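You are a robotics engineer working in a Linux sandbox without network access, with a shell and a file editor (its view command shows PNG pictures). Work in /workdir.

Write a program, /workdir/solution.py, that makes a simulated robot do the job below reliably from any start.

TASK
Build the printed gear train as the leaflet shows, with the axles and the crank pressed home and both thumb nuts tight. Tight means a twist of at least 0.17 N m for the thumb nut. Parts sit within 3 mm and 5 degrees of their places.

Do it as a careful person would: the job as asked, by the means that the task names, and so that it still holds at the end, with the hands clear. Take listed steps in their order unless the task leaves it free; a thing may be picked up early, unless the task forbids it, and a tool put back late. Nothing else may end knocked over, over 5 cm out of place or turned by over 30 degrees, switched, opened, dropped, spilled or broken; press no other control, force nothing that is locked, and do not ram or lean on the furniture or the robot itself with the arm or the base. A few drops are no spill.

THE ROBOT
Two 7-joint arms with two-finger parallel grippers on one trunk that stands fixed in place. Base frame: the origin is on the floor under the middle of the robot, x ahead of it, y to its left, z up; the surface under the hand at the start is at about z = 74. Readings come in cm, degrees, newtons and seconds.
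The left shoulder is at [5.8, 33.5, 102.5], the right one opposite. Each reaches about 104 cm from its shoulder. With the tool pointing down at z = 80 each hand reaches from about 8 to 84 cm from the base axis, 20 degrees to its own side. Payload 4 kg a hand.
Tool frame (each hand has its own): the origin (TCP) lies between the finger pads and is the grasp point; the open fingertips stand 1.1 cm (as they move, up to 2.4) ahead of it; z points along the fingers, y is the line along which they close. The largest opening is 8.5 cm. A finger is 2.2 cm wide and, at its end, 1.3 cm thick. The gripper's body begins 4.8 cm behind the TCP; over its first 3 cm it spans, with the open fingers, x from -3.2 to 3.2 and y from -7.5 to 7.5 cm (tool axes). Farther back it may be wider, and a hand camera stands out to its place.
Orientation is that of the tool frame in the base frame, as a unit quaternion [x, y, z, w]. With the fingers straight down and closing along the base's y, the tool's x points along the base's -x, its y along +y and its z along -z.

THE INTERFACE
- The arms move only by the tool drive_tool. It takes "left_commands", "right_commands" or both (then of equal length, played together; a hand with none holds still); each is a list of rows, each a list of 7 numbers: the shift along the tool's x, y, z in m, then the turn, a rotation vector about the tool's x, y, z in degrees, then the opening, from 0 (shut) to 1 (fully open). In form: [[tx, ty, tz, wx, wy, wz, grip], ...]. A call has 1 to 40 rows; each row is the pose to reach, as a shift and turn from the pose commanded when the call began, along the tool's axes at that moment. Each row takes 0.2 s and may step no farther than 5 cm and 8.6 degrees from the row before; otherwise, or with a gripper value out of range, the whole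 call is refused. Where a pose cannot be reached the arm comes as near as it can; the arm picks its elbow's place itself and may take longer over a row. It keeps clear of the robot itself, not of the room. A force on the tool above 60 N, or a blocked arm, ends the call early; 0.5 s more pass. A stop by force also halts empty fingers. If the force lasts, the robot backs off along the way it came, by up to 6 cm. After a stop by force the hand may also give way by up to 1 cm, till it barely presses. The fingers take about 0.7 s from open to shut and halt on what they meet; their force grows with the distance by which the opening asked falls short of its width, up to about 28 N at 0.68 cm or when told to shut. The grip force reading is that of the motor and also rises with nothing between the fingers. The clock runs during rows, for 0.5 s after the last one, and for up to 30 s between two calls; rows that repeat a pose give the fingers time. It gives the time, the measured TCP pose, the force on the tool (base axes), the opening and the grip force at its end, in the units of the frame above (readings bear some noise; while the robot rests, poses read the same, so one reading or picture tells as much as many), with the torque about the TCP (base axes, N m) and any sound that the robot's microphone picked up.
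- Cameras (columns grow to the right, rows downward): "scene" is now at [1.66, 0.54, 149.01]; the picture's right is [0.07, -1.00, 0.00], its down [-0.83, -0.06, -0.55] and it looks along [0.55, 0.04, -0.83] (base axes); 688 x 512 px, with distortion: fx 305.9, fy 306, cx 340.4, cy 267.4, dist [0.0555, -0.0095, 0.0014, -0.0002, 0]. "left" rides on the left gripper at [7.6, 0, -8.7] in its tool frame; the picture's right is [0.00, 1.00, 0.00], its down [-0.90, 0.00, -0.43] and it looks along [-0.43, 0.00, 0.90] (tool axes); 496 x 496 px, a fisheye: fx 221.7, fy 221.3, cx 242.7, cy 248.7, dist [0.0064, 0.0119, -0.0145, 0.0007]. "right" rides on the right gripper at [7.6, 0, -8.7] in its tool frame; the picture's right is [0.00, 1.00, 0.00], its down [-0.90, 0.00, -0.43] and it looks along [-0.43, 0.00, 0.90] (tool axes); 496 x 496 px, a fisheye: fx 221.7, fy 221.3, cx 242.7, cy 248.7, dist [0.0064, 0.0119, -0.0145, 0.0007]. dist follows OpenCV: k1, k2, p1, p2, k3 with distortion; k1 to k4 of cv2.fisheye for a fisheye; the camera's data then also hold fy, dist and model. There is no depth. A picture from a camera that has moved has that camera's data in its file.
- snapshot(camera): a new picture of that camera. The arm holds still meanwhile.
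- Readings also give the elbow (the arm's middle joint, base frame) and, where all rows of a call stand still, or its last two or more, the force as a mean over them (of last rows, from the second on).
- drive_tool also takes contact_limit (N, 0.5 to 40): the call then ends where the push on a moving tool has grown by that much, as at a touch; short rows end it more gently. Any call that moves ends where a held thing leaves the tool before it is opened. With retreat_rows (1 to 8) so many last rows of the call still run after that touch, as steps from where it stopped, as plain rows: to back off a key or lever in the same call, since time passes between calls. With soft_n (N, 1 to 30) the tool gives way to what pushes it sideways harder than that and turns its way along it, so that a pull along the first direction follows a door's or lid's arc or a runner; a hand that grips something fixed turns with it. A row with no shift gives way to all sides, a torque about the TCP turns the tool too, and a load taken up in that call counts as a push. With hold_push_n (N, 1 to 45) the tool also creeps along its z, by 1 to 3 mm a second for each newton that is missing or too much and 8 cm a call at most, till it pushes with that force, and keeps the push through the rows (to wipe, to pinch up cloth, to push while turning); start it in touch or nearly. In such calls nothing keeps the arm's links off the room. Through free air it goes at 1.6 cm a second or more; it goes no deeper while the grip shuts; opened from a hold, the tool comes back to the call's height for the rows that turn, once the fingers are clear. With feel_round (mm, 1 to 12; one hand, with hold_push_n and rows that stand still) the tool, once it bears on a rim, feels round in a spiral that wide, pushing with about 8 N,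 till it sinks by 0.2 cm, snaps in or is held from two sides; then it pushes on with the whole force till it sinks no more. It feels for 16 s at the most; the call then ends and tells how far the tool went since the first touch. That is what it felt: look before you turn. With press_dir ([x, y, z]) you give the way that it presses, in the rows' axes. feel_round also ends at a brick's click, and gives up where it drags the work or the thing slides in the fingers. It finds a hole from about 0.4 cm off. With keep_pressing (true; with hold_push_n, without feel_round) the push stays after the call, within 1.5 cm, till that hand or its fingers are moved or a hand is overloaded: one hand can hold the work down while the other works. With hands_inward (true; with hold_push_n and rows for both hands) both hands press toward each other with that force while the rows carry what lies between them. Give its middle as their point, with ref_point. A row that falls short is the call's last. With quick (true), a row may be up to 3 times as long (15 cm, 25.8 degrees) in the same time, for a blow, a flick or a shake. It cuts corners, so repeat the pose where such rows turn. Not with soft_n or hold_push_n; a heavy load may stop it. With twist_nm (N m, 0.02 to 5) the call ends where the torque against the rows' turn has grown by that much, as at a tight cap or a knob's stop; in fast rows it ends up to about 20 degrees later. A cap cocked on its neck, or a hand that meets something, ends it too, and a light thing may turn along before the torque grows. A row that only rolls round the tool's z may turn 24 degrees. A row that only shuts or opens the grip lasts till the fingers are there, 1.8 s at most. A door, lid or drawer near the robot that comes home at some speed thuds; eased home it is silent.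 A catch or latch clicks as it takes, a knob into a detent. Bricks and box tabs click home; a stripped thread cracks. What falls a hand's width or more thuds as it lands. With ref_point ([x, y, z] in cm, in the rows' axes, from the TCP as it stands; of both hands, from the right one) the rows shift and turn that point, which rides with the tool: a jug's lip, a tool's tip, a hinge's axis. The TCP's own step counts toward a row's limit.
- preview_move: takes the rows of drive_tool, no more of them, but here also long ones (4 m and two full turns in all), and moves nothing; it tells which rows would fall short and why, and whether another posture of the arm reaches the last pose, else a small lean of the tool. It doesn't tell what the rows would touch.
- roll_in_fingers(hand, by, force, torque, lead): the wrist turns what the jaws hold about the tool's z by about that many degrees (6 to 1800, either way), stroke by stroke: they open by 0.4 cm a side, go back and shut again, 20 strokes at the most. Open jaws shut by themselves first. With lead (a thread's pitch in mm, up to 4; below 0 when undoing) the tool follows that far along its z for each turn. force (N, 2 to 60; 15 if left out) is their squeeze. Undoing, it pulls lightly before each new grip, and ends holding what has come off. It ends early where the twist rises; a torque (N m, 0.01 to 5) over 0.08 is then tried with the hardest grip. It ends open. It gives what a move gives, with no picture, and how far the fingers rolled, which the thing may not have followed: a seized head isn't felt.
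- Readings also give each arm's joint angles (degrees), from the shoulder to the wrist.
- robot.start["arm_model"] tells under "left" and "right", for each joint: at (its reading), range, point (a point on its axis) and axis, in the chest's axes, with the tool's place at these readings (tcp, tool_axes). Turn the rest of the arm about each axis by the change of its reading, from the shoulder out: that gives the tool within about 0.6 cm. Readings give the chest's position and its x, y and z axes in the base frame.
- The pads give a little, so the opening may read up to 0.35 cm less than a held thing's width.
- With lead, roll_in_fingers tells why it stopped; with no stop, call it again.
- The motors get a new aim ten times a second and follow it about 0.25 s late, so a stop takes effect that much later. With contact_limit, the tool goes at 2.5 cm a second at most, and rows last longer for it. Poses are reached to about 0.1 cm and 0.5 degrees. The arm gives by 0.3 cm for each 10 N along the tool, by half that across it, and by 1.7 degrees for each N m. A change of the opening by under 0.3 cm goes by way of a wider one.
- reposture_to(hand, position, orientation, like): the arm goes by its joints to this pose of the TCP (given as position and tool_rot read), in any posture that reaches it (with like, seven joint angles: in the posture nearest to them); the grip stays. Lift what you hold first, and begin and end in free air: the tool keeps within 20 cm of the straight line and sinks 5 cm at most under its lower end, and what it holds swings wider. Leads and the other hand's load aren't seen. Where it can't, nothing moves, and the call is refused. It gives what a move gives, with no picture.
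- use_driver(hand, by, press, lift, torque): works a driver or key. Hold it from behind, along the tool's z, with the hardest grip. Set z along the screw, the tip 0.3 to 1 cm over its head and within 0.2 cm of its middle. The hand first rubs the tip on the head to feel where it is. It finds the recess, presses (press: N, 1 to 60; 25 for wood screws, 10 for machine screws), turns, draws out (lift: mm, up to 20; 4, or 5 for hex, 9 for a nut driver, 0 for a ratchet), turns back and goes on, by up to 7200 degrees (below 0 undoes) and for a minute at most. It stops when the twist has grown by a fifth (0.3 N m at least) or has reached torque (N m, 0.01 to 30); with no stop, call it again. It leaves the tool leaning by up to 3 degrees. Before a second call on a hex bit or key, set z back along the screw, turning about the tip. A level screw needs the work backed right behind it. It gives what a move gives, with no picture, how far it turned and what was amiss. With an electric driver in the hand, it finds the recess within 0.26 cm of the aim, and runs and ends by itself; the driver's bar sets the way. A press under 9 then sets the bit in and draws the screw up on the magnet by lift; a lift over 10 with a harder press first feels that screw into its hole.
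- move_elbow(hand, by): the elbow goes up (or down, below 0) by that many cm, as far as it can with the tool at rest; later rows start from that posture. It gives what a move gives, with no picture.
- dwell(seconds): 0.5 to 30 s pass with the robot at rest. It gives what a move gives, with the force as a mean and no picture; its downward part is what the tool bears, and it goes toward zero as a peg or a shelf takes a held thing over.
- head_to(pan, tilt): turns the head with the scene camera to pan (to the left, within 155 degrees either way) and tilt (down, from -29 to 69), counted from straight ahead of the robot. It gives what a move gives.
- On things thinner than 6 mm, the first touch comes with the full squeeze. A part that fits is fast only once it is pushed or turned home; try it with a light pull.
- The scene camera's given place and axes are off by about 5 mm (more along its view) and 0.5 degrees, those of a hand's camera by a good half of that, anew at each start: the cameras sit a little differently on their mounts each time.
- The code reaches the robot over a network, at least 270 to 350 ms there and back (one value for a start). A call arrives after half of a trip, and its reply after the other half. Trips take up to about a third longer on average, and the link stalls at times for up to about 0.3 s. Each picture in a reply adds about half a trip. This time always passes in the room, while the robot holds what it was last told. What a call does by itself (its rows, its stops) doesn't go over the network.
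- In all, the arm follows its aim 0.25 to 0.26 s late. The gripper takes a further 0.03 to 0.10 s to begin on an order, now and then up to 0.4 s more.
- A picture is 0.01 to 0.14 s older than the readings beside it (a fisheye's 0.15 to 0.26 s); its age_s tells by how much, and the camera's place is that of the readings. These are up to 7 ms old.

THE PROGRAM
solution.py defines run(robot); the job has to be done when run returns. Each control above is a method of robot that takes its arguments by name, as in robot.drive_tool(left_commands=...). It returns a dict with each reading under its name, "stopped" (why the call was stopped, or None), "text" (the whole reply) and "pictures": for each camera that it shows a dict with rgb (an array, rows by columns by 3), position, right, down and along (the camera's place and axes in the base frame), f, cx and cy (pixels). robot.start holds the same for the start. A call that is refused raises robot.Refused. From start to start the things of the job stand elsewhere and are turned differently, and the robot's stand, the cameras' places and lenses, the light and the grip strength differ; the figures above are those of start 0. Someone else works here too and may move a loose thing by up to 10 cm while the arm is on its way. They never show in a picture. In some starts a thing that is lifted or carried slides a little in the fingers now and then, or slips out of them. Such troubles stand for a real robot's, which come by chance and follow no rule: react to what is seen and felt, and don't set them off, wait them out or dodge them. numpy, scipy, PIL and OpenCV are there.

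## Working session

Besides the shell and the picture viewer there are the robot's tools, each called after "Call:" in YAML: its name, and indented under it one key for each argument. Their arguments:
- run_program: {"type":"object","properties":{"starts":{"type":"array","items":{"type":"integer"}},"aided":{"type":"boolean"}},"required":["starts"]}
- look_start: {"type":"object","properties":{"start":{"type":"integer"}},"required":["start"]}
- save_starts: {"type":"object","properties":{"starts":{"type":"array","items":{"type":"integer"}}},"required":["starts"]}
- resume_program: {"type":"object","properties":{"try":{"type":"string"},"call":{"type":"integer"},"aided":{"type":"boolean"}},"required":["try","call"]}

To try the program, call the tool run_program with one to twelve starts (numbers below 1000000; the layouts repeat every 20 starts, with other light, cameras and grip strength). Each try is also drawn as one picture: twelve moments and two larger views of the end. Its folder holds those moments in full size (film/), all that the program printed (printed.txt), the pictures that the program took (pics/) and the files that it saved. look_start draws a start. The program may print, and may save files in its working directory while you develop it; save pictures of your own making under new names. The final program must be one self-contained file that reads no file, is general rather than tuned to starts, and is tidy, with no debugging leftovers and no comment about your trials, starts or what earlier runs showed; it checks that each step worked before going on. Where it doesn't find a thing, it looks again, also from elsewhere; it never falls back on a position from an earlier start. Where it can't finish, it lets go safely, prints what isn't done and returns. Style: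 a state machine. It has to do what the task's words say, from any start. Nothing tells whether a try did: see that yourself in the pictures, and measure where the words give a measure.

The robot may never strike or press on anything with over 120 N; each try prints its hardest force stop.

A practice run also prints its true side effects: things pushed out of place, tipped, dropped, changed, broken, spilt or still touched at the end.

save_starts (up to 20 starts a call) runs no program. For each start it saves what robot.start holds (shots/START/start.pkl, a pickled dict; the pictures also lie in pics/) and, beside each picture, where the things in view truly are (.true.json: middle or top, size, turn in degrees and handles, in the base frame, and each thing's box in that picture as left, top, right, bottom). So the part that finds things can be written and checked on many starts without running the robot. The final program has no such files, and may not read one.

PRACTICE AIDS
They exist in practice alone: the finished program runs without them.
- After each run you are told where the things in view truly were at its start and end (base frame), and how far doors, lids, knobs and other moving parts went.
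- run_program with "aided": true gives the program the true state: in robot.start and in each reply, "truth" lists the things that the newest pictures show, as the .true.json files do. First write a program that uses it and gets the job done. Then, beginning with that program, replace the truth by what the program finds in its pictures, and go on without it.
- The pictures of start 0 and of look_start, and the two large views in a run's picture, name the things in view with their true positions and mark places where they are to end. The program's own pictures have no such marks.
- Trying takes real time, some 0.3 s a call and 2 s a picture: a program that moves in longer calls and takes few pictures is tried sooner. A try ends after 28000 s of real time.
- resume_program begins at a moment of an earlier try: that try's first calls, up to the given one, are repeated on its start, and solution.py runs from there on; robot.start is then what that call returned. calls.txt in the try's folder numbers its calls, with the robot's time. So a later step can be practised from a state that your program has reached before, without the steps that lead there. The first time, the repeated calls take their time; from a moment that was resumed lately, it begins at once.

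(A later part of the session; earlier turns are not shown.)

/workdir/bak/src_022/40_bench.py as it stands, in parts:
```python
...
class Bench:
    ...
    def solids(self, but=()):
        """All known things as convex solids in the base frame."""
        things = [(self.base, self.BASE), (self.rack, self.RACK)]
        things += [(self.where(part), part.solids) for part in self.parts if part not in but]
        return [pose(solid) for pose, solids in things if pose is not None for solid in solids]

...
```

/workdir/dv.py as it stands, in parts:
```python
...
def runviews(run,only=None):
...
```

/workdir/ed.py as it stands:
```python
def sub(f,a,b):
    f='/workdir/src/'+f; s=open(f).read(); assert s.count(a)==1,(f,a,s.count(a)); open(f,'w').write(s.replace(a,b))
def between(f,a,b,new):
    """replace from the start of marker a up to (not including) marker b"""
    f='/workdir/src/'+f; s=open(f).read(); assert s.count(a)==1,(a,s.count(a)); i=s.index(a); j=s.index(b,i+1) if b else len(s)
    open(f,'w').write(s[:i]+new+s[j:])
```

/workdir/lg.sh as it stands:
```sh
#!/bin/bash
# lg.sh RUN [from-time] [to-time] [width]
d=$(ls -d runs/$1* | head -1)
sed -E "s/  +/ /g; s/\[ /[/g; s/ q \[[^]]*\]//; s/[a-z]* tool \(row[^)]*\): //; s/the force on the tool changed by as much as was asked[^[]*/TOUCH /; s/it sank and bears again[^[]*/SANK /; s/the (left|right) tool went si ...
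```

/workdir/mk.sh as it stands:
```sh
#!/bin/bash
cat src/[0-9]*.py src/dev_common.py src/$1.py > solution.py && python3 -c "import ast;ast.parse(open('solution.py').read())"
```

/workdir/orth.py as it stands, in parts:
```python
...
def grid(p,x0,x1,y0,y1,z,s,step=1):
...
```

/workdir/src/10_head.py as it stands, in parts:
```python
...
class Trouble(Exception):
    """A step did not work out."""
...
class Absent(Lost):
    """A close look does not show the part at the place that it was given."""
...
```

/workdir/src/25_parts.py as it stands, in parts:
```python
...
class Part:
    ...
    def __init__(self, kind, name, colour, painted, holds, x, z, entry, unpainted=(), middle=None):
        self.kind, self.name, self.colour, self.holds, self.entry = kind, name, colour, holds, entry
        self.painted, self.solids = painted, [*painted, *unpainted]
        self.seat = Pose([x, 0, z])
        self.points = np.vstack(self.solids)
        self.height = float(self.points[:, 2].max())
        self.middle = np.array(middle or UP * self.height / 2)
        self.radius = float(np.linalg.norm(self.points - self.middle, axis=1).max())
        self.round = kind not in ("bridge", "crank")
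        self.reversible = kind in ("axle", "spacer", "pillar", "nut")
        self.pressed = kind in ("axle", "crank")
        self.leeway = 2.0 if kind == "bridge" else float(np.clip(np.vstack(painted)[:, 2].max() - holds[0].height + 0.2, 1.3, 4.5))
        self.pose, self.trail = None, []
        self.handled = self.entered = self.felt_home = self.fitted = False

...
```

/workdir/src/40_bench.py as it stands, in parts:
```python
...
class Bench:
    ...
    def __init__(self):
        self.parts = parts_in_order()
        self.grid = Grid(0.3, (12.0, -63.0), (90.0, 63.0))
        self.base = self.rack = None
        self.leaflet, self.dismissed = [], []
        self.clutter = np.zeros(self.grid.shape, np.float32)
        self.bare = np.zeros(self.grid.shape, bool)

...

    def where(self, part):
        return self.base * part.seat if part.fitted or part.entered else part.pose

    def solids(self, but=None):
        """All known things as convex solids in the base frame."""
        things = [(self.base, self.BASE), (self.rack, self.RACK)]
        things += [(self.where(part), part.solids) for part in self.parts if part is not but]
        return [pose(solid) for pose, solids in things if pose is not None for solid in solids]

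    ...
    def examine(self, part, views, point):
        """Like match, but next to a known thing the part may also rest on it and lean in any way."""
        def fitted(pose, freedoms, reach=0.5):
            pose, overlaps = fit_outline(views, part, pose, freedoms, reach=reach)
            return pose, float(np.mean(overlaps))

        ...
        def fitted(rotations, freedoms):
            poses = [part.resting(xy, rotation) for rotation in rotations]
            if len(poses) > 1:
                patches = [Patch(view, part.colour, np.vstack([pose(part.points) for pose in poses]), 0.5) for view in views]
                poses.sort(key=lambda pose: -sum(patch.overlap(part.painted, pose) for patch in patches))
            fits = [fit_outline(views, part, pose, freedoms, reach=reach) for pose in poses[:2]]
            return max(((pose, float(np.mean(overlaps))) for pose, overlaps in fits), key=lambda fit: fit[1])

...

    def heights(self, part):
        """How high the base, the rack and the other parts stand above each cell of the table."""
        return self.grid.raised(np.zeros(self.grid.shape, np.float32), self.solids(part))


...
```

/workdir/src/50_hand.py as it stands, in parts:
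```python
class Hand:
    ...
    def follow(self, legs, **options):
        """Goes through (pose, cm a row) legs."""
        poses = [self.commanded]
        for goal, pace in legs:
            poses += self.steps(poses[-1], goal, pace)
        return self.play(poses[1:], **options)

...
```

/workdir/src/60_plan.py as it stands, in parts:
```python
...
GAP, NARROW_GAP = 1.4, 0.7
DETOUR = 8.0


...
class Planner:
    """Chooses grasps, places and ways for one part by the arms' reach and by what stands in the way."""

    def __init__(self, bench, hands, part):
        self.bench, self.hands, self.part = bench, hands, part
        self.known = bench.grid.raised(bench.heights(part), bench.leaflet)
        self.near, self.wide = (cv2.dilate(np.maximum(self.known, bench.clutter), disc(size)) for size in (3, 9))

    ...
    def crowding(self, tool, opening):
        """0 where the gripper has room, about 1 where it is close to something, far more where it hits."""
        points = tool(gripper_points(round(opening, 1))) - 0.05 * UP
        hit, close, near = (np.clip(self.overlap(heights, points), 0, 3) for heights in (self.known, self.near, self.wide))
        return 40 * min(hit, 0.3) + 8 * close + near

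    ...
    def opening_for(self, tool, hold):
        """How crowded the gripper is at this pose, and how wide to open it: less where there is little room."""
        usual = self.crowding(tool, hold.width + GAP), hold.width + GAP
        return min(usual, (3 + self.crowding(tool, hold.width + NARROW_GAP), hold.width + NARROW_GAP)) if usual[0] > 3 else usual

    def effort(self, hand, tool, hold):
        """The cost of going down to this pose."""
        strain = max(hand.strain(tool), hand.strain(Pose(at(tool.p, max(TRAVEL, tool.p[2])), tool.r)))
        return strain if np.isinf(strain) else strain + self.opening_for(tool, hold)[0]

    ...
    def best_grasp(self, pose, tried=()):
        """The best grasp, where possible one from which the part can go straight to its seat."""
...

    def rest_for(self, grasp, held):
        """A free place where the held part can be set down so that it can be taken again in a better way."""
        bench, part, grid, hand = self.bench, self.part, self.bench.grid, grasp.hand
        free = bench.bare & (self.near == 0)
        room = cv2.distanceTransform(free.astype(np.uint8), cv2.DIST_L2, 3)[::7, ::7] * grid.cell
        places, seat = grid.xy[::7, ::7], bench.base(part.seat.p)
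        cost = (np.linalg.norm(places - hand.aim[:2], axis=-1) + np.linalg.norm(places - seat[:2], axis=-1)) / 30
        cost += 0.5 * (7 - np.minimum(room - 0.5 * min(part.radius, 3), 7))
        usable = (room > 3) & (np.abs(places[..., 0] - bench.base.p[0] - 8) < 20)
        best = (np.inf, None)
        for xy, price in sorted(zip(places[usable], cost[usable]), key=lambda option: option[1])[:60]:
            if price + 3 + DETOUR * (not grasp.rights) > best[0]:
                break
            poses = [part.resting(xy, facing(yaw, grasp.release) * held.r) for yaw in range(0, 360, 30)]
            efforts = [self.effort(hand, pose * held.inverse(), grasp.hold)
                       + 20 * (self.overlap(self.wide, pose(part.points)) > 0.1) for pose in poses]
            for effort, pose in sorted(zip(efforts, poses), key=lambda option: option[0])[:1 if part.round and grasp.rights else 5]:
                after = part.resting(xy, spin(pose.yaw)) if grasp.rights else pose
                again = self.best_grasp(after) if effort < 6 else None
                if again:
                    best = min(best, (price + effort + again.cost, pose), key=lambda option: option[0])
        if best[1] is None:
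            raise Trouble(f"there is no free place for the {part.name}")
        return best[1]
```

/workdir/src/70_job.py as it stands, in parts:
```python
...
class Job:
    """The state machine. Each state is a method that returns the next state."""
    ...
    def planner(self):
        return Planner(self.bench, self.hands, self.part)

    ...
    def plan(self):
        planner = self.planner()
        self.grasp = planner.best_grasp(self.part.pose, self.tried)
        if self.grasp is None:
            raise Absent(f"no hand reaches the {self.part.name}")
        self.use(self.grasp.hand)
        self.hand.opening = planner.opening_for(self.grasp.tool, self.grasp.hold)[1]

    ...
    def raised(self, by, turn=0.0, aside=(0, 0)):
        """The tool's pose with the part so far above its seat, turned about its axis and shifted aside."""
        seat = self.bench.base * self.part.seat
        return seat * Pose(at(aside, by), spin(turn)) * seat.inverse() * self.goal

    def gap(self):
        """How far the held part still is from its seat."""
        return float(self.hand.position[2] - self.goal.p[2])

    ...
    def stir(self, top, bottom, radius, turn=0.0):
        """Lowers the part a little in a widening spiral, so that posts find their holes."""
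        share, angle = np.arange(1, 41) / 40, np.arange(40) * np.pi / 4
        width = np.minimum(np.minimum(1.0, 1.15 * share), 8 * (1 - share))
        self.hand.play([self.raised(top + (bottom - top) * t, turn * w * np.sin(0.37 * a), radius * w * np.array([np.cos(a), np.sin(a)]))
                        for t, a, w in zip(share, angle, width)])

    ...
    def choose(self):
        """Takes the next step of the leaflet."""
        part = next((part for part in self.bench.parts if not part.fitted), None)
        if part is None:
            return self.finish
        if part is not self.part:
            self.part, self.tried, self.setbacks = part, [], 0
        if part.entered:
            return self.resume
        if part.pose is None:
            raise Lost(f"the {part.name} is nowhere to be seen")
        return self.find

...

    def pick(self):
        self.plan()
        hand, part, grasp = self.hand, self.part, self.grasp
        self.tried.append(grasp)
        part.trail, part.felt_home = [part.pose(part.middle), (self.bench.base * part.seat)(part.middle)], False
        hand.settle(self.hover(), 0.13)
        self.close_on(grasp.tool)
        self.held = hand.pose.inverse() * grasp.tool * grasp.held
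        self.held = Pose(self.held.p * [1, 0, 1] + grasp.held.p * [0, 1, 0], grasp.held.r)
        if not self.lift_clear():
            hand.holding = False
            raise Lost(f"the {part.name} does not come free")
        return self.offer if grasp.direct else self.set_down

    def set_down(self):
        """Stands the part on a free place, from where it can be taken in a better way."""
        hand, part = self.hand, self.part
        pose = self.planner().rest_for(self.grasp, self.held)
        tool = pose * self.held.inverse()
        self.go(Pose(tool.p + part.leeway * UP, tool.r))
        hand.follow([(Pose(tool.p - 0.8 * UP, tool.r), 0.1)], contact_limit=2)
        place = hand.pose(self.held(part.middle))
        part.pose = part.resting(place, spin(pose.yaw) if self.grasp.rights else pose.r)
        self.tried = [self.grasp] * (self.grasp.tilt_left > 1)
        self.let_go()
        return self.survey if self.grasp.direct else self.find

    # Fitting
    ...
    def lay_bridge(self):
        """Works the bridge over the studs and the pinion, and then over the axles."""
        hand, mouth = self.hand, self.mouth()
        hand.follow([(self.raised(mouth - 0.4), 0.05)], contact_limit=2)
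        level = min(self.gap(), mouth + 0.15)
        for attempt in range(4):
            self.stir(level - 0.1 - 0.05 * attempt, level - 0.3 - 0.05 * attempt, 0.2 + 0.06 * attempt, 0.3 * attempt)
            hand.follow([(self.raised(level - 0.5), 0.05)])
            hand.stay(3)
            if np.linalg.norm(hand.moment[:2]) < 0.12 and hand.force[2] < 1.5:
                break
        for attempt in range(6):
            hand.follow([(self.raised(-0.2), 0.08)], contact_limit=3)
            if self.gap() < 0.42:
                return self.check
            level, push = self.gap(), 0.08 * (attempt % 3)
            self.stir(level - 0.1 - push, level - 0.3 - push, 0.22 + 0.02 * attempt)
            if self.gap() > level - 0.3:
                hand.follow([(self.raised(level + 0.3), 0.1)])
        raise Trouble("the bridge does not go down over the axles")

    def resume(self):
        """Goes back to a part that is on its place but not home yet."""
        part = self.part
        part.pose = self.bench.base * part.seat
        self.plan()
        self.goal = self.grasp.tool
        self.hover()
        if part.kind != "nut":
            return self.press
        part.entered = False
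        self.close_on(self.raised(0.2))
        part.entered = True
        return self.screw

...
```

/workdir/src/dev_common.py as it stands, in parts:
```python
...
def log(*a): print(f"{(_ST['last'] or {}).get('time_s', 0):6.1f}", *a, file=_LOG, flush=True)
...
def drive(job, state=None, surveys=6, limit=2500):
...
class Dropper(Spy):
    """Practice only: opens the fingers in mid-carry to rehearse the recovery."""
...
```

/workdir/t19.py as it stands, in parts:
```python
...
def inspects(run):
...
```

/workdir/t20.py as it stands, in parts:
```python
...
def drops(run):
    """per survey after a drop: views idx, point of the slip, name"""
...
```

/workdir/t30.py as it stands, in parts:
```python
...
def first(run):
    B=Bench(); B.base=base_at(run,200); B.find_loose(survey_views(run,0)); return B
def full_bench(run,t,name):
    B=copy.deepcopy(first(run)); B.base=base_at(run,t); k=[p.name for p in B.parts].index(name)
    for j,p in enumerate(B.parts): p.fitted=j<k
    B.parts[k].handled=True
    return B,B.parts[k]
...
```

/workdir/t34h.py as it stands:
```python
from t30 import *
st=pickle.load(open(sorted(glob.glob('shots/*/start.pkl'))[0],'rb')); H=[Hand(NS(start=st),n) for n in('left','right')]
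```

View /workdir/v/a.png

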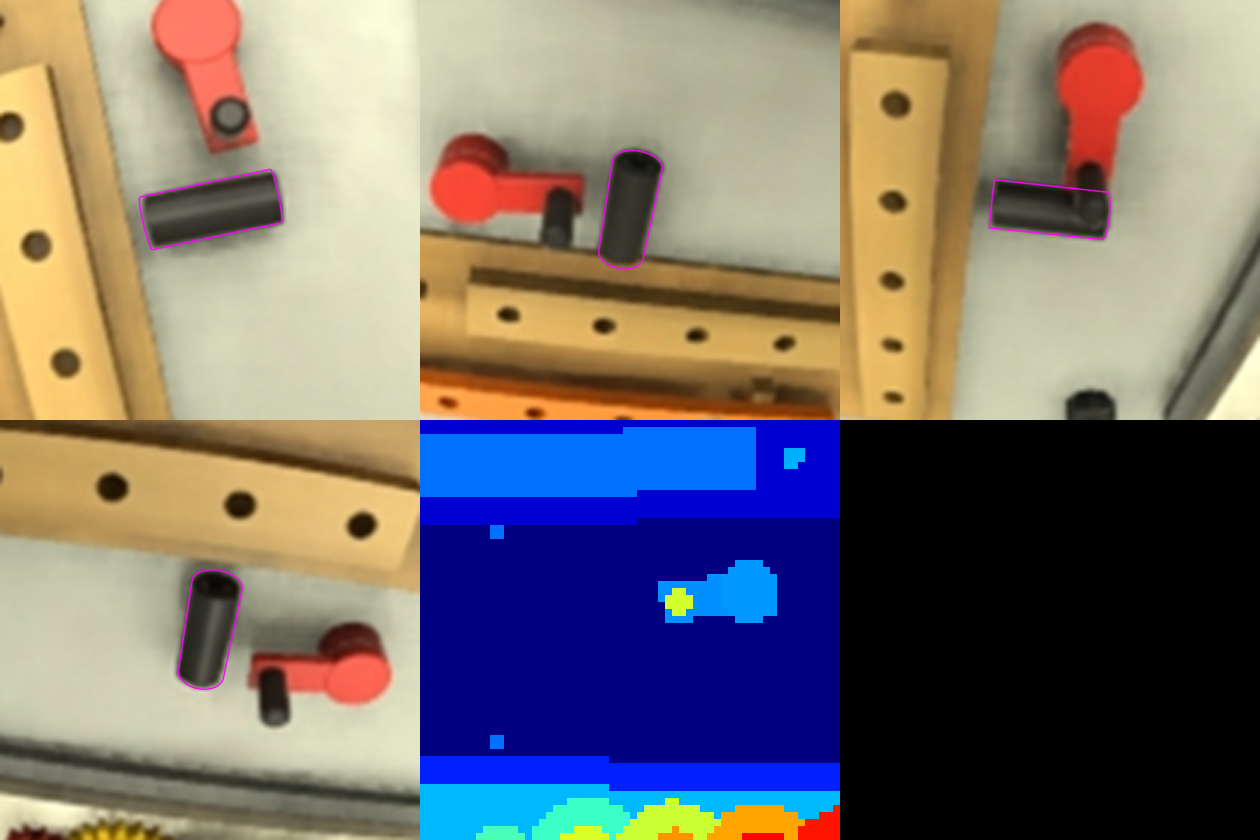

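```bash
cd /workdir; for s in 171 133 146; do echo "#### $s"; t=$(./lg.sh 023_start$s | grep -m1 "== offer bridge" | awk '{print $1}'); ./lg.sh 023_start$s $t $(python3 -c "print($t+190)") 150 | grep -v "snap " | awk '/== check bridge/{print; exit} {print}' | sed -E 's/ w [0-9.]+//' | head -60; done
```

```text
#### 171
 848.2 r 4 {cl: 6} [54.31 -6.96 79.12] F [-0.4 0.2 0.2] M [-0.01 0.01 0.01] 
 848.2 grasp right (2.2, -0.15, 0.0, 1, True) 0 True 0.2
 848.2 == offer bridge
 852.4 r 16 [36.02 -7. 86.18] F [-0.3 0.1 -0.8] M [0.03 0. 0. ] 
 855.5 r 7 {cl: 4} [35.95 -6.78 84.74] F [-0.4 0.2 -0.2] M [0. -0.01 -0.02] 
 855.5 base [36.02 -7. 74. ] -89.97 true [] held [-0.18 0.02 2.32] [0.14 179.91 -0. ] goal [36. -6.82 82.07]
 855.5 == lay_bridge bridge
 860.2 r 19 {cl: 2} [36.07 -6.83 83.93] F [-0.2 0.8 -0.9] M [-0.02 0.02 -0.05] 
 869.1 r 40 [35.9 -6.8 83.55] F [0.8 -0.3 -1.5] M [-0.03 0.01 0.02] 
 870.8 r 4 [35.93 -6.91 83.52] F [0.1 -0.6 -0.3] M [-0.01 -0.01 -0.07] 
 872.2 r 3 [35.93 -6.9 83.51] F [0.6 -0.3 -0.7] M [-0.01 -0.01 0.02] 
 874.1 r 21 {cl: 3} [35.99 -6.86 83.13] F [1.1 0.6 0.8] M [-0.07 0. 0.02] stopped in row 5 (right hand): TOUCH 
 883.0 r 40 [35.96 -6.85 83.08] F [0.7 0. 3.2] M [-0.26 0. 0.02] 
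 885.1 r 6 [36. -6.84 83.58] F [-0.6 0.1 -0.3] M [-0.02 -0.02 0.02] 
 887.8 r 21 {cl: 3} [35.96 -6.85 83.13] F [-1. 0.4 1.2] M [-0.1 -0.01 0.03] stopped in row 9 (right hand): TOUCH 
 896.7 r 40 [36.06 -6.79 82.9 ] F [-0.1 -1.3 5.1] M [-0.39 -0.03 0.09] 
 898.9 r 7 [36.05 -6.82 83.46] F [-0.4 0. -1.2] M [-0.01 -0.01 0.05] 
 901.0 r 20 {cl: 3} [36.07 -6.81 83.21] F [-0.4 -1.2 -0.8] M [0.02 -0.02 0.01] stopped in row 6 (right hand): TOUCH 
 909.9 r 40 [36. -6.8 82.85] F [0.4 0.2 3.9] M [-0.28 0. 0. ] 
 911.6 r 12 {cl: 3} [36.03 -6.81 82.78] F [-0.3 -0.8 0.8] M [0.05 0.03 0.04] stopped in row 4 (right hand): TOUCH 
 920.5 r 40 [35.94 -6.84 82.77] F [1.2 0.5 1.6] M [-0.25 -0.08 -0.14] 
 922.4 r 5 [36.02 -6.87 83.01] F [-0.3 0.2 -0.3] M [0.02 0. -0.04] 
 924.3 r 15 {cl: 3} [35.99 -6.82 82.78] F [0.1 -0.3 -0.6] M [-0.07 -0.05 -0.02] stopped in row 5 (right hand): TOUCH 
 933.2 r 40 [36.01 -6.82 82.75] F [1.7 -1. 9.8] M [-0.17 -0.05 0.06] 
 935.5 r 7 [36. -6.81 82.95] F [-0.4 -1.2 -0.1] M [0.03 -0.01 0. ] 
 937.5 r 15 {cl: 3} [36.02 -6.83 82.8 ] F [-0.6 0.9 0. ] M [-0.04 -0.01 0.04] stopped in row 6 (right hand): TOUCH 
 946.4 r 40 [36.07 -6.82 82.77] F [1.1 -2.9 6.4] M [-0.05 0.02 0.11] 
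 948.9 r 8 [35.92 -6.81 83.16] F [2.5 -0.3 -1.4] M [0.02 -0.06 0.02] 
 948.9 !! TROUBLE Trouble the bridge does not go down over the axles
 948.9 GAP lay_bridge bridge 1.09
 948.9 == recover bridge
 950.6 r 4 {cl: 6} [35.89 -6.77 84.73] F [-0.1 0.7 -0.5] M [0.01 -0.04 -0.01] 
 950.6 == offer bridge
 952.4 r 4 [35.87 -6.83 86.34] F [-0.2 0.5 -0.9] M [-0.02 0.01 -0.04] 
 955.6 r 8 {cl: 4} [36.13 -6.87 84.71] F [0.8 -0.2 -0.7] M [0. 0. -0.01] 
 956.7 r 1 [36.14 -6.85 84.73] F [-0.3 0.8 -0.4] M [0.01 0.01 0. ] 
 957.8 r 1 [36. -6.97 84.74] F [0.8 0.4 0.3] M [0.01 0. -0.02] 
 957.8 base [36.04 -6.97 74. ] -89.97 true [] held [-0.16 0.03 2.32] [0.21 177.21 0. ] goal [36.01 -6.92 82.07]
 957.8 == lay_bridge bridge
 962.5 r 19 {cl: 2} [36.01 -7.03 83.7 ] F [0. 0.2 -0.1] M [-0.03 -0.01 0. ] 
 971.4 r 40 [35.91 -7.01 83.39] F [-0.2 -0.3 -1. ] M [0.01 -0.08 -0.05] 
 973.3 r 5 [35.98 -6.87 83.32] F [0.6 -2.1 0.5] M [0.02 0.02 -0.01] 
 974.8 r 3 [35.98 -6.86 83.32] F [0.2 -1.3 -0.8] M [0. -0.01 0. ] 
 976.6 r 18 {cl: 3} [35.95 -6.88 83.15] F [0.3 -0.4 0.4] M [-0.03 0.01 0.03] stopped in row 5 (right hand): TOUCH 
 985.5 r 40 [36.03 -6.87 82.93] F [-0.5 0.3 3.6] M [-0.28 -0.02 -0.01] 
 987.6 r 6 [36.09 -6.9 83.25] F [0.5 -0.4 -0.5] M [-0.03 -0.02 0.06] 
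 989.6 r 19 {cl: 3} [36.09 -6.9 83.14] F [0.1 -0.2 0.3] M [0.08 -0.03 0.05] stopped in row 5 (right hand): TOUCH 
 998.5 r 40 [36.07 -6.88 82.89] F [0.8 -0.7 -0.5] M [-0.03 0. -0.01] 
1000.7 r 7 [35.97 -6.89 83.41] F [-0.1 0.6 0. ] M [-0.02 -0.01 -0.01] 
1002.7 r 20 {cl: 3} [35.92 -6.87 83.17] F [0.6 -0.2 0.9] M [0.06 0.01 0.01] stopped in row 5 (right hand): TOUCH 
1011.6 r 40 [36.02 -7.03 82.86] F [0.1 1.1 -0.4] M [0.03 -0.03 -0.02] 
1014.2 r 12 {cl: 3} [36.02 -6.92 82.28] F [0.3 -0.2 0.6] M [0.07 -0.01 0.01] stopped in row 9 (right hand): TOUCH 
1014.2 GAP lay_bridge bridge 0.21
1014.2 == check bridge
#### 133
 688.3 l 4 {cl: 6} [58.87 3.1 79.15] F [-1.1 0.2 -0.9] M [0.01 0.01 -0.02] 
 688.3 grasp left (2.2, -0.15, 0.0, 1, True) 0 True 0.1
 688.3 == offer bridge
 691.9 l 14 [43.49 2.94 86.12] F [-0.1 0.1 -0.2] M [-0.01 0.01 0. ] 
 694.8 l 7 {cl: 4} [43.5 2.98 84.61] F [0.5 0.2 0. ] M [0.02 0. -0.01] 
 694.8 base [43.48 2.91 74. ] -96.77 true [] held [-0.02 -0. 2.21] [180. -0.13 0.51] goal [43.47 2.91 81.96]
 694.8 == lay_bridge bridge
 699.2 l 18 {cl: 2} [43.51 2.88 83.8 ] F [-0.4 0. -0.4] M [-0.01 0. 0.01] 
 708.0 l 40 [43.45 2.89 83.52] F [0.1 -0.6 -0.9] M [0.01 0.03 -0.01] 
 709.8 l 5 [43.42 2.91 83.27] F [1.3 -0.5 -0.2] M [-0.02 0. 0. ] 
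 711.2 l 3 [43.43 2.9 83.28] F [0.9 0.1 -1.2] M [0. -0.02 0.02] 
 713.2 l 20 {cl: 3} [43.53 2.9 83.12] F [0.1 -0.5 0.2] M [0.01 0. -0.02] stopped in row 6 (left hand): TOUCH 
 722.0 l 40 [43.49 2.9 83.1 ] F [1.2 1.6 6.2] M [-0.03 0.01 0.02] 
 724.0 l 6 [43.45 2.87 83.44] F [1.1 0.4 -0.3] M [0.02 0. 0.01] 
 726.0 l 21 {cl: 3} [43.43 2.89 83.13] F [0.2 0.5 1. ] M [-0.03 0.03 -0.06] stopped in row 6 (left hand): TOUCH 
 734.8 l 40 [43.47 2.94 83.12] F [-0.2 0.4 5.9] M [0.03 0. 0. ] 
 737.0 l 7 [43.42 2.91 83.49] F [-0.5 0.1 -0.6] M [-0.03 -0.03 0.01] 
 739.4 l 22 {cl: 3} [43.53 2.89 83.12] F [0.3 0.6 0.4] M [-0.01 -0.01 -0.01] stopped in row 8 (left hand): TOUCH 
 748.2 l 40 [43.5 2.93 83.1 ] F [-0.4 0.1 6.3] M [0.04 -0.01 0.02] 
 750.6 l 8 [43.42 2.91 83.4 ] F [0.3 -0.7 -0.4] M [0.04 0.01 0.02] 
 752.7 l 21 {cl: 3} [43.42 2.93 83.11] F [0.4 0.2 -0.5] M [-0.04 0. 0.01] stopped in row 6 (left hand): TOUCH 
 761.5 l 40 [43.51 2.95 83.11] F [0. 0.1 5. ] M [0.06 -0.04 0. ] 
 763.5 l 6 [43.48 2.94 83.41] F [0.3 0.2 -0.1] M [0. 0.02 0.02] 
 765.9 l 21 {cl: 3} [43.49 2.92 83.12] F [-0.2 0.2 0.2] M [0. 0.02 0. ] stopped in row 8 (left hand): TOUCH 
 774.7 l 40 [43.5 2.91 83.1 ] F [0.4 -0.7 6.8] M [0.03 -0.04 0. ] 
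 776.9 l 7 [43.47 2.91 83.39] F [-0.5 -0.5 -0.6] M [0. 0. 0.] 
 779.2 l 21 {cl: 3} [43.5 2.92 83.07] F [0.1 0.6 -0.5] M [0.03 0. 0. ] stopped in row 8 (left hand): TOUCH 
 788.0 l 40 [43.44 2.91 82.63] F [-0.7 -0.4 -0.9] M [0.02 -0.03 0. ] 
 788.0 !! TROUBLE Trouble the bridge does not go down over the axles
 788.0 GAP lay_bridge bridge 0.67
 788.0 == recover bridge
 789.7 l 4 {cl: 6} [43.43 2.88 84.01] F [0.5 -0.3 -0.1] M [0. -0.01 0. ] 
 789.7 == offer bridge
 791.5 l 5 [43.45 2.92 86.1 ] F [-0.8 0.1 0.4] M [-0.01 -0.02 -0.02] 
 794.5 l 7 {cl: 4} [43.51 2.88 84.59] F [0.2 -0.7 0.4] M [-0.03 -0.01 0.03] 
 794.5 base [43.45 2.89 74. ] -96.7 true [] held [0. 0.03 2.21] [180. -0.09 0.34] goal [43.48 2.9 81.96]
 794.5 == lay_bridge bridge
 798.9 l 18 {cl: 2} [43.5 2.88 83.69] F [-0.4 1. -0.8] M [-0.01 0.01 0.01] 
 807.7 l 40 [43.43 2.92 83.43] F [0.2 -1.2 0.3] M [-0.02 0.02 -0.01] 
 809.5 l 5 [43.45 2.93 83.15] F [0.7 0.6 -0.9] M [0.02 -0.01 0.02] 
 810.9 l 3 [43.46 2.92 83.17] F [-1.5 -0.9 -0.4] M [0.01 -0.02 -0.03] 
 814.8 l 18 {cl: 3} [43.53 2.87 82.13] F [0.8 -0.3 1.1] M [-0.05 0. 0.03] stopped in row 16 (left hand): TOUCH 
 814.8 GAP lay_bridge bridge 0.17
 814.8 == check bridge
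#### 146
 757.9 r 4 {cl: 6} [69.71 -7.9 79.1 ] F [0.6 -0.8 -0.5] M [0. 0.03 0.02] 
 757.9 grasp right (2.2, -0.15, 0.0, 1, True) 0 True 1.6
 757.9 == offer bridge
 761.8 r 15 [53.51 -11.9 86.11] F [-0.2 0.1 -0.3] M [0.02 0.01 -0.01] 
 764.6 r 7 {cl: 4} [53.48 -11.98 84.58] F [-0.2 0.5 0.1] M [0.02 0.02 0.01] 
 764.6 base [53.46 -11.86 74. ] -96.45 true [] held [0.06 -0. 2.25] [0.27 179.7 0. ] goal [53.46 -11.93 82. ]
 764.6 == lay_bridge bridge
 769.1 r 18 {cl: 2} [53.42 -11.93 83.75] F [-0.1 -0.4 -0.8] M [-0.04 -0.02 -0.01] 
 777.9 r 40 [53.46 -11.97 83.47] F [-0.2 0.6 -0.3] M [0. -0.01 -0.02] 
 779.8 r 5 [53.46 -11.97 83.32] F [0.1 0.1 -0.3] M [0.01 -0.01 0.02] 
 781.2 r 3 [53.47 -11.97 83.33] F [-0.2 0.1 -0.8] M [-0.01 0.01 0.02] 
 783.3 r 19 {cl: 3} [53.47 -11.89 83.02] F [0. 0.6 1.4] M [-0.1 -0.03 0.02] stopped in row 6 (right hand): TOUCH 
 792.2 r 40 [53.47 -11.97 82.98] F [0.4 1.2 4.7] M [-0.1 0.02 0.01] 
 794.2 r 6 [53.42 -11.98 83.36] F [-0.7 0.4 0.7] M [0. 0.02 -0.01] 
 796.5 r 20 {cl: 3} [53.45 -11.95 83. ] F [-0.2 -0.5 0.2] M [0. -0.04 0. ] stopped in row 8 (right hand): TOUCH 
 805.4 r 40 [53.45 -11.9 82.93] F [-0.3 1.7 5.3] M [-0.14 -0.01 0.03] 
 807.7 r 7 [53.41 -11.96 83.24] F [-0.5 0.4 -0.4] M [-0.03 0.01 -0.01] 
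 810.3 r 19 {cl: 3} [53.44 -11.95 82.96] F [-0.5 0.7 0.8] M [-0.03 0. 0.01] stopped in row 9 (right hand): TOUCH 
 819.2 r 40 [53.51 -11.94 82.81] F [-0.4 0.3 5.1] M [-0.18 0.02 0.04] 
 821.6 r 8 [53.43 -11.95 83.32] F [0.3 -0.4 -1. ] M [0. -0.01 -0.01] 
 824.4 r 19 {cl: 3} [53.44 -11.94 82.84] F [-0.8 1.2 1. ] M [-0.08 0.03 -0.02] stopped in row 10 (right hand): TOUCH 
 833.2 r 40 [53.46 -11.91 82.66] F [0.6 1. 1.2] M [0.16 -0.03 -0.02] 
 835.3 r 6 [53.46 -11.92 83.14] F [-0.2 0. -0.8] M [0. 0.07 0.01] 
 838.1 r 17 {cl: 3} [53.47 -11.92 82.67] F [0.8 0.2 0.4] M [0.03 0. 0.01] stopped in row 10 (right hand): TOUCH 
 847.0 r 40 [53.52 -11.88 82.64] F [0.8 -0.2 5.6] M [0.07 -0.01 0.04] 
 849.2 r 7 [53.43 -11.93 82.95] F [0.4 2.4 -0.7] M [-0.03 -0.05 -0.02] 
 851.4 r 15 {cl: 3} [53.49 -11.93 82.66] F [-0.3 0.4 0.9] M [0.07 0.03 0. ] stopped in row 7 (right hand): TOUCH 
 860.3 r 40 [53.47 -11.93 82.65] F [1.3 0.3 5.8] M [0.05 0.01 -0.02] 
 862.7 r 8 [53.41 -11.92 82.87] F [-0.1 3. -1.8] M [-0.04 0. -0.03] 
 862.7 !! TROUBLE Trouble the bridge does not go down over the axles
 862.7 GAP lay_bridge bridge 0.87
 862.7 == recover bridge
 864.4 r 4 {cl: 6} [53.48 -11.93 84.33] F [-0.3 1. -0.2] M [0.04 -0.01 0.03] 
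 864.4 == offer bridge
 866.1 r 4 [53.49 -11.99 86.25] F [0.3 -0.2 -0.6] M [0.01 -0.01 0.03] 
 869.4 r 8 {cl: 4} [53.36 -12.08 84.59] F [-0.3 0.6 -1.3] M [-0.04 0. -0.02] 
 870.5 r 1 [53.46 -12.09 84.59] F [0.4 0. -0.4] M [0.04 0.04 -0.01] 
 870.5 base [53.48 -11.87 74. ] -96.48 true [] held [0.06 -0.01 2.25] [0.09 176.6 0.01] goal [53.47 -12.06 81.99]
 870.5 == lay_bridge bridge
 874.9 r 18 {cl: 2} [53.51 -12.05 83.75] F [-0.3 0.3 -0.1] M [-0.02 0.01 -0.01] 
 883.8 r 40 [53.49 -12.08 83.51] F [0. 0.5 -0.7] M [0.04 -0.02 0.01] 
 885.6 r 5 [53.42 -12.08 83.33] F [-0.2 0.2 -1.1] M [0. 0.02 0.03] 
 887.0 r 3 [53.43 -12.07 83.32] F [-0.7 0.5 -0.5] M [-0.03 0.02 0.02] 
 891.6 r 19 {cl: 3} [53.49 -12.01 82.03] F [0.8 0.1 -0.1] M [-0.02 0.02 0. ] stopped in row 19 (right hand): TOUCH 
 891.6 GAP lay_bridge bridge 0.04
 891.6 == check bridge
```

```bash
cd /workdir; cat > e1.py <<'EOF'
from ed import *
# bench
sub('40_bench.py','''    def where(self, part):''','''    def due(self):
        """The part that the leaflet's next step fits, or None when all are fitted."""
        return next((part for part in self.parts if not part.fitted), None)

    def where(self, part):''')
sub('40_bench.py','''    def solids(self, but=None):
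        """All known things as convex solids in the base frame."""''','''    def solids(self, *but):
        """All known things but these parts, as convex solids in the base frame."""''')
sub('40_bench.py','for part in self.parts if part is not but]','for part in self.parts if part not in but]')
sub('40_bench.py','''    def heights(self, part):
        """How high the base, the rack and the other parts stand above each cell of the table."""
        return self.grid.raised(np.zeros(self.grid.shape, np.float32), self.solids(part))''','''    def heights(self, *but):
        """How high the base, the rack and all but these parts stand above each cell of the table."""
        return self.grid.raised(np.zeros(self.grid.shape, np.float32), self.solids(*but))''')
sub('25_parts.py','self.handled = self.entered = self.felt_home = self.fitted = False','self.handled = self.put_aside = self.entered = self.felt_home = self.fitted = False')
# planner
sub('60_plan.py','DETOUR = 8.0\n','DETOUR, BLOCKED = 8.0, 12.0\n')
sub('60_plan.py','''    def __init__(self, bench, hands, part):
        self.bench, self.hands, self.part = bench, hands, part
        self.known = bench.grid.raised(bench.heights(part), bench.leaflet)
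''','''    def __init__(self, bench, hands, part, *left_out):
        self.bench, self.hands, self.part = bench, hands, part
        self.known = bench.grid.raised(bench.heights(part, *left_out), bench.leaflet)
''')
between('60_plan.py','''        usual = self.crowding(tool, hold.width + GAP), hold.width + GAP''','''    def effort(''','''        usual = self.crowding(tool, hold.width + GAP)
        narrow = 3 + self.crowding(tool, hold.width + NARROW_GAP) if usual > 3 else np.inf
        return min(usual, narrow), hold.width + (NARROW_GAP if min(narrow, BLOCKED) < usual else GAP)

''')
sub('60_plan.py','''    def rest_for(self, grasp, held):''','''    def blocked(self, grasp):
        return grasp is None or self.opening_for(grasp.tool, grasp.hold)[0] > BLOCKED

    def obstacle(self, grasp):
        """The loose part, if any, that leaves the fingers no room and can itself be taken away."""
        bench, hands, part = self.bench, self.hands, self.part
        for other in bench.parts if self.blocked(grasp) else []:
            movable = other.pose and other.kind != "bridge" and not (other is part or other.fitted or other.entered or other.put_aside)
            if movable and np.linalg.norm(other.pose(other.middle) - part.pose(part.middle)) < part.radius + other.radius + 4:
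                without, own = Planner(bench, hands, part, other), Planner(bench, hands, other)
                if not without.blocked(without.best_grasp(part.pose)) and not own.blocked(own.best_grasp(other.pose)):
                    return other
        return None

    def rest_for(self, grasp, held):''')
# job
sub('70_job.py','''            raise Absent(f"no hand reaches the {self.part.name}")
''','''            raise Absent(f"no hand reaches the {self.part.name}")
        self.grasp.direct &= self.part is self.bench.due()
''')
sub('70_job.py','''        part = next((part for part in self.bench.parts if not part.fitted), None)
        if part is None:''','''        part = self.bench.due()
        if part is None:''')
sub('70_job.py','''    def pick(self):
        self.plan()
        hand, part, grasp = self.hand, self.part, self.grasp
''','''    def pick(self):
        """Grips and lifts the part, unless another has to be put aside first."""
        self.plan()
        hand, part, grasp = self.hand, self.part, self.grasp
        obstacle = self.planner().obstacle(grasp)
        if obstacle:
            self.part, self.tried, obstacle.put_aside = obstacle, [], True
            return self.find
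''')
sub('70_job.py','return self.survey if self.grasp.direct else self.find\n','return self.survey if self.grasp.direct else self.choose\n')
between('70_job.py','''        for attempt in range(6):
            hand.follow([(self.raised(-0.2), 0.08)], contact_limit=3)''','''    def resume(''','''        hand.follow([(self.raised(-0.2), 0.08)], contact_limit=3)
        for attempt in range(6):
            if self.gap() < 0.42:
                break
            level, push = self.gap(), 0.08 * (attempt % 3)
            self.stir(level - 0.1 - push, level - 0.3 - push, 0.22 + 0.02 * attempt)
            if self.gap() > level - 0.3:
                hand.follow([(self.raised(level + 0.3), 0.1)])
            hand.follow([(self.raised(-0.2), 0.08)], contact_limit=3)
        if self.gap() >= 0.42:
            raise Trouble("the bridge does not go down over the axles")
        return self.check

''')
EOF
python3 e1.py; grep -n "solids(" src/[0-9]*.py; cat t30.py | head -60
```

```text
src/40_bench.py:43:    def solids(self, *but):
src/40_bench.py:336:        odd = self.odd_cells(views, self.solids()).astype(np.float32)
src/40_bench.py:347:        odd = self.odd_cells(views, self.solids() + self.leaflet)
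src/40_bench.py:364:        return self.grid.raised(np.zeros(self.grid.shape, np.float32), self.solids(*but))
from t19 import *
import functools
@functools.lru_cache(None)
def first(run):
    B=Bench(); B.base=base_at(run,200); B.find_loose(survey_views(run,0)); return B
def full_bench(run,t,name):
    B=copy.deepcopy(first(run)); B.base=base_at(run,t); k=[p.name for p in B.parts].index(name)
    for j,p in enumerate(B.parts): p.fitted=j<k
    B.parts[k].handled=True
    return B,B.parts[k]
if __name__=='__main__':
  for s,t in ((93,1200),(93,1330),(93,1480)):
    run=f'020_start{s}'; c=[c for c in inspects(run) if c['t']<t][-1]
    V=[v for v in runviews(run,c['idx']) if v]; B,part=full_bench(run,c['t'],c['name'])
    pt=c['pt']; views=B.unhidden(part,V,pt); r,o=B.match(part,views,pt); print('resting',r(part.middle),r.tilt,o, (B.heights([part],False)[B.grid.footprint(r(part.points))]>0).mean())
    pose,ov=B.examine(part,V,pt); print('examine',pose(part.middle),pose.tilt,ov,c['true'])
    point=fit_outline(views,part,Pose(pt-part.middle),[X,Y,Z],reach=1.5)[0](part.middle)
    for st in [r,Pose(point-part.middle)]:
        f,o=fit_outline(views,part,st,[X,Y,Z,ROLL,PITCH,YAW],reach=.7); g=B.right_way_up(part,views,f); pts=g(part.points)
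        print('  free',f(part.middle),round(f.tilt),np.mean(o).round(3),'->',round(g.tilt),(pts[:,2]-TABLE).min().round(2),(pts[:,2]-TABLE-B.support(part)[B.grid.index(pts)]).min().round(2))
```

```bash
cd /workdir; cat > t42.py <<'EOF'
from t34h import *
import time
run='023_start149'; c=[c for c in inspects(run) if c['t']<1170][-1]
V=[v for v in runviews(run,c['idx']) if v]; B,p=full_bench(run,1150,'pillar 2')
pose,ov=B.examine(p,V,c['pt']); p.pose=pose
pl=Planner(B,H,p); g=pl.best_grasp(pose); print(g.cost,pl.opening_for(g.tool,g.hold)); t=time.time(); o=pl.obstacle(g); print(o and o.name,time.time()-t)
pl=Planner(B,H,o); g=pl.best_grasp(o.pose); print(g.cost,g.hold,g.pitch,g.direct); g.hand.aim=g.tool.p; t=time.time(); r=pl.rest_for(g,g.held); print(r.p,r.yaw,time.time()-t)
o.pose=r; pl=Planner(B,H,p); g=pl.best_grasp(pose); print(g.cost,g.hold,g.pitch,pl.opening_for(g.tool,g.hold))
EOF
python3 t42.py; cat t40.py
```

```text
39.12644673150216 (np.float64(22.104058298097684), 4.5)
crank 0.9376850128173828
6.915503264780287 Hold(width=2.4, height=0.3, x=0.0, slack=16, for_fitting=True) -0.0 True
[45.47 23.58 74.  ] -74.99999999999999 4.8001861572265625
11.977044041537933 Hold(width=1.6, height=1.5, x=0.0, slack=90.0, for_fitting=True) -74.00000000000001 (np.float64(0.0), 3.0)
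from t34h import *
import re
for d in sorted(glob.glob('runs/02[12]_*'),key=lambda d:int(d.split('start')[1])%20):
    run=d.split('/')[1]; B=first(run); V=survey_views(run,0)
    m=blurred((B.grid.top_view(V, TABLE, brightness) > 0.5).astype(np.float32), 7)
    loose=[p for p in B.parts if p.kind!='axle']
    out=[]
    for k,p in enumerate(B.parts):
        if p.kind=='axle' or p.pose is None: continue
        C=copy.copy(B); C.parts=copy.deepcopy(B.parts); C.base=B.base
        for j,q in enumerate(C.parts): q.fitted=j<k
        g=Planner(C,H,C.parts[k]).best_grasp(p.pose)
        if g is None or not g.direct or g.cost>6: out.append((p.name,p.pose(p.middle).round().tolist(),round(p.pose.tilt),g and round(g.cost,1)))
    print(run,'missing',[p.name for p in loose if p.pose is None],'table',round(min(m[B.grid.index(p.pose.p)] for p in loose if p.pose),2),round(float(m[B.grid.footprint(np.vstack(B.solids()[:2]))].min()),2),out,flush=True)
```

```bash
cd /workdir; for d in runs/02[123]_*; do awk -v d=$d '/== pick/{n=$4" "$5" "$6} /  grasp /{ if ($NF+0>9) print d, $1, n, $0}' $d/log.txt | sed -E 's/ +/ /g' | cut -c6-140; done | awk '{print}' | head -70
```

```text
021_start101 442.3 pinion 442.3 grasp left (1.41, 2.6, 0.0, 90.0, True) 15 False 9.7
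021_start104 695.0 pillar 1 695.0 grasp left (1.6, 1.5, 0.0, 90.0, True) 44 False 13.2
021_start106 819.7 output gear 819.7 grasp right (5.4, 0.15, 0.0, 90.0, True) -155 False 23.1
021_start106 937.8 pillar 1 937.8 grasp right (1.6, 1.5, 0.0, 90.0, True) -15 False 11.2
021_start108 1220.5 crank 1220.5 grasp left (0.85, 2.1, 3.0, 90.0, False) -30 False 12.7
021_start110 580.9 green gear 580.9 grasp left (2.92, 1.0, 0.0, 90.0, True) 15 False 10.8
021_start110 1017.2 thumb nut 1 1017.2 grasp left (2.35, 0.25, 0.0, 90.0, True) 15 False 9.7
021_start111 549.1 blue gear 549.1 grasp right (2.92, 1.0, 0.0, 90.0, True) 15 False 9.8
021_start117 465.4 yellow gear 465.4 grasp right (2.92, 1.0, 0.0, 90.0, True) 15 False 10.4
021_start117 671.8 pillar 1 671.8 grasp left (1.6, 1.5, 0.0, 90.0, True) -62 False 13.6
021_start118 716.9 pillar 1 716.9 grasp right (1.6, 1.5, 0.0, 90.0, True) -15 False 10.3
021_start118 1329.9 crank 1329.9 grasp right (2.4, 0.3, 0.0, 16, True) -15 False 9.7
021_start119 664.2 pillar 1 664.2 grasp right (1.6, 1.5, 0.0, 90.0, True) 44 False 11.9
022_start120 531.7 axle 5 531.7 grasp left (0.8, 1.5, 0.0, 90.0, True) -74 False 12.4
022_start123 1350.4 crank 1350.4 grasp right (0.85, 2.1, 3.0, 90.0, False) 0 False 10.5
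022_start126 707.1 pillar 1 707.1 grasp right (1.6, 1.5, 0.0, 90.0, True) 15 False 11.4
022_start127 321.8 axle 3 321.8 grasp left (0.8, 1.5, 0.0, 90.0, True) -50 False 12.4
022_start127 1285.7 thumb nut 1 1285.7 grasp right (2.35, 0.25, 0.0, 90.0, True) -15 False 9.7
022_start129 764.8 pillar 1 764.8 grasp left (1.6, 1.5, 0.0, 90.0, True) -74 False 12.0
022_start131 547.6 blue gear 547.6 grasp right (2.92, 1.0, 0.0, 90.0, True) 15 False 9.7
022_start136 600.2 yellow gear 600.2 grasp right (2.92, 1.0, 0.0, 90.0, True) 15 False 9.8
022_start136 1632.3 crank 1632.3 grasp right (2.4, 0.3, 0.0, 16, True) 15 False 10.7
022_start138 665.9 pillar 1 665.9 grasp right (1.6, 1.5, 0.0, 90.0, True) -15 False 10.6
022_start138 1340.7 crank 1340.7 grasp right (2.4, 0.3, 0.0, 16, True) -15 False 9.7
023_start121 406.1 purple spacer 406.1 grasp right (1.6, 0.8, 0.0, 90.0, True) -30 False 11.7
023_start121 481.8 pinion 481.8 grasp left (1.41, 2.6, 0.0, 90.0, True) 15 False 9.7
023_start124 392.7 axle 4 392.7 grasp left (0.8, 0.4, 0.0, 90.0, False) -63 False 13.4
023_start124 873.5 pillar 1 873.5 grasp left (1.6, 1.5, 0.0, 90.0, True) 44 False 13.1
023_start128 434.5 green spacer 434.5 grasp right (1.6, 0.15, 0.0, 90.0, True) 15 False 11.5
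023_start128 1490.3 crank 1490.3 grasp left (0.85, 2.1, 3.0, 90.0, False) -30 False 12.7
023_start130 881.8 green gear 881.8 grasp left (2.92, 1.0, 0.0, 90.0, True) 15 False 10.8
023_start130 1204.8 thumb nut 1 1204.8 grasp left (2.35, 0.25, 0.0, 90.0, True) 15 False 9.7
023_start137 477.7 yellow gear 477.7 grasp right (2.92, 1.0, 0.0, 90.0, True) 15 False 10.4
023_start137 711.1 pillar 1 711.1 grasp left (1.6, 1.5, 0.0, 90.0, True) -62 False 13.6
023_start139 761.0 pillar 1 761.0 grasp right (1.6, 1.5, 0.0, 90.0, True) 44 False 11.9
023_start146 653.7 pillar 1 653.7 grasp right (1.6, 1.5, 0.0, 90.0, True) -15 False 11.0
023_start146 1531.8 crank 1531.8 grasp right (0.85, 2.1, 3.0, 90.0, False) -74 False 18.7
023_start149 388.9 axle 4 388.9 grasp right (0.8, 4.0, 0.0, 90.0, False) -62 False 13.7
023_start149 977.5 pillar 1 977.5 grasp left (3.8, 0.0, 0.0, 90.0, False) 90 False 39.1
023_start149 1178.0 pillar 2 1178.0 grasp left (3.8, 0.0, 0.0, 90.0, False) 90 False 39.1
023_start149 1286.5 pillar 2 1286.5 grasp right (3.8, 0.0, 0.0, 90.0, False) 90 False 39.3
023_start149 1396.8 pillar 2 1396.8 grasp left (3.8, 0.0, 0.0, 90.0, False) -90 False 40.9
023_start149 1510.4 pillar 2 1510.4 grasp right (3.8, 0.0, 0.0, 90.0, False) -90 False 41.1
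023_start149 1619.8 pillar 2 1619.8 grasp left (3.8, 0.0, 0.0, 90.0, False) -90 False 41.2
023_start149 1727.9 pillar 2 1727.9 grasp left (3.8, 0.0, 0.0, 90.0, False) 90 False 42.1
023_start149 1837.1 pillar 2 1837.1 grasp right (3.8, 0.0, 0.0, 90.0, False) 90 False 42.3
023_start149 1939.6 pillar 2 1939.6 grasp right (3.8, 0.0, 0.0, 90.0, False) 45 False 39.4
023_start149 2021.9 pillar 2 2021.9 grasp right (1.6, 1.5, 0.0, 90.0, True) -74 False 11.8
023_start151 653.7 blue gear 653.7 grasp right (2.92, 1.0, 0.0, 90.0, True) 15 False 9.8
023_start151 936.0 thumb nut 1 936.0 grasp left (2.35, 0.25, 0.0, 90.0, True) 15 False 12.0
023_start151 1443.9 crank 1443.9 grasp right (0.85, 2.1, 3.0, 90.0, False) 30 False 12.5
023_start151 1507.5 crank 1507.5 grasp left (2.4, 0.3, 0.0, 16, True) -15 False 9.7
023_start171 613.8 blue gear 613.8 grasp right (2.92, 1.0, 0.0, 90.0, True) 15 False 9.7
023_start171 1042.4 thumb nut 1 1042.4 grasp left (2.35, 0.25, 0.0, 90.0, True) 15 False 11.8
023_start171 1575.2 crank 1575.2 grasp right (0.85, 2.1, 3.0, 90.0, False) 30 False 12.5
```

```bash
cd /workdir; cat > src/dev_obs.py <<'EOF'
_real_obstacle = Planner.obstacle
_FORCE = {}
def _obstacle(self, grasp):
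    found = _real_obstacle(self, grasp)
    if found: print('OBSTACLE', found.name, 'for', self.part.name); log('OBSTACLE', found.name)
    if not found and self.part.name in _FORCE:
        name = _FORCE.pop(self.part.name); found = next(p for p in self.bench.parts if p.name == name)
        found = found if found.pose and not found.fitted else None; print('FORCED', name); log('FORCED', name)
    return found
Planner.obstacle = _obstacle
class J(Job):
    def choose(self):
        state = Job.choose(self)
        if self.part.name in self.drops: self.drops.remove(self.part.name); self.robot.share = self.rng.uniform(0.15, 1)
        return state
def run(robot):
    spy = Dropper(robot); job = spy.job = J(spy); job.rng = rng = np.random.default_rng(int(abs(robot.start['pictures']['scene']['position'][0]) * 1e4) + int(robot.start['left_position'][0] * 100))
    names = [p.name for p in job.bench.parts]
    job.drops = [rng.choice(names[:8]), rng.choice(names[8:13]), rng.choice(names[13:])]
    _FORCE.clear(); _FORCE[rng.choice(names[1:4])] = rng.choice([n for n in names[4:] if n != 'bridge'])
    drive(job, surveys=14, limit=4200)
EOF
./mk.sh dev_obs; cp -r src bak/src_024
```

```text
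(no output)
```

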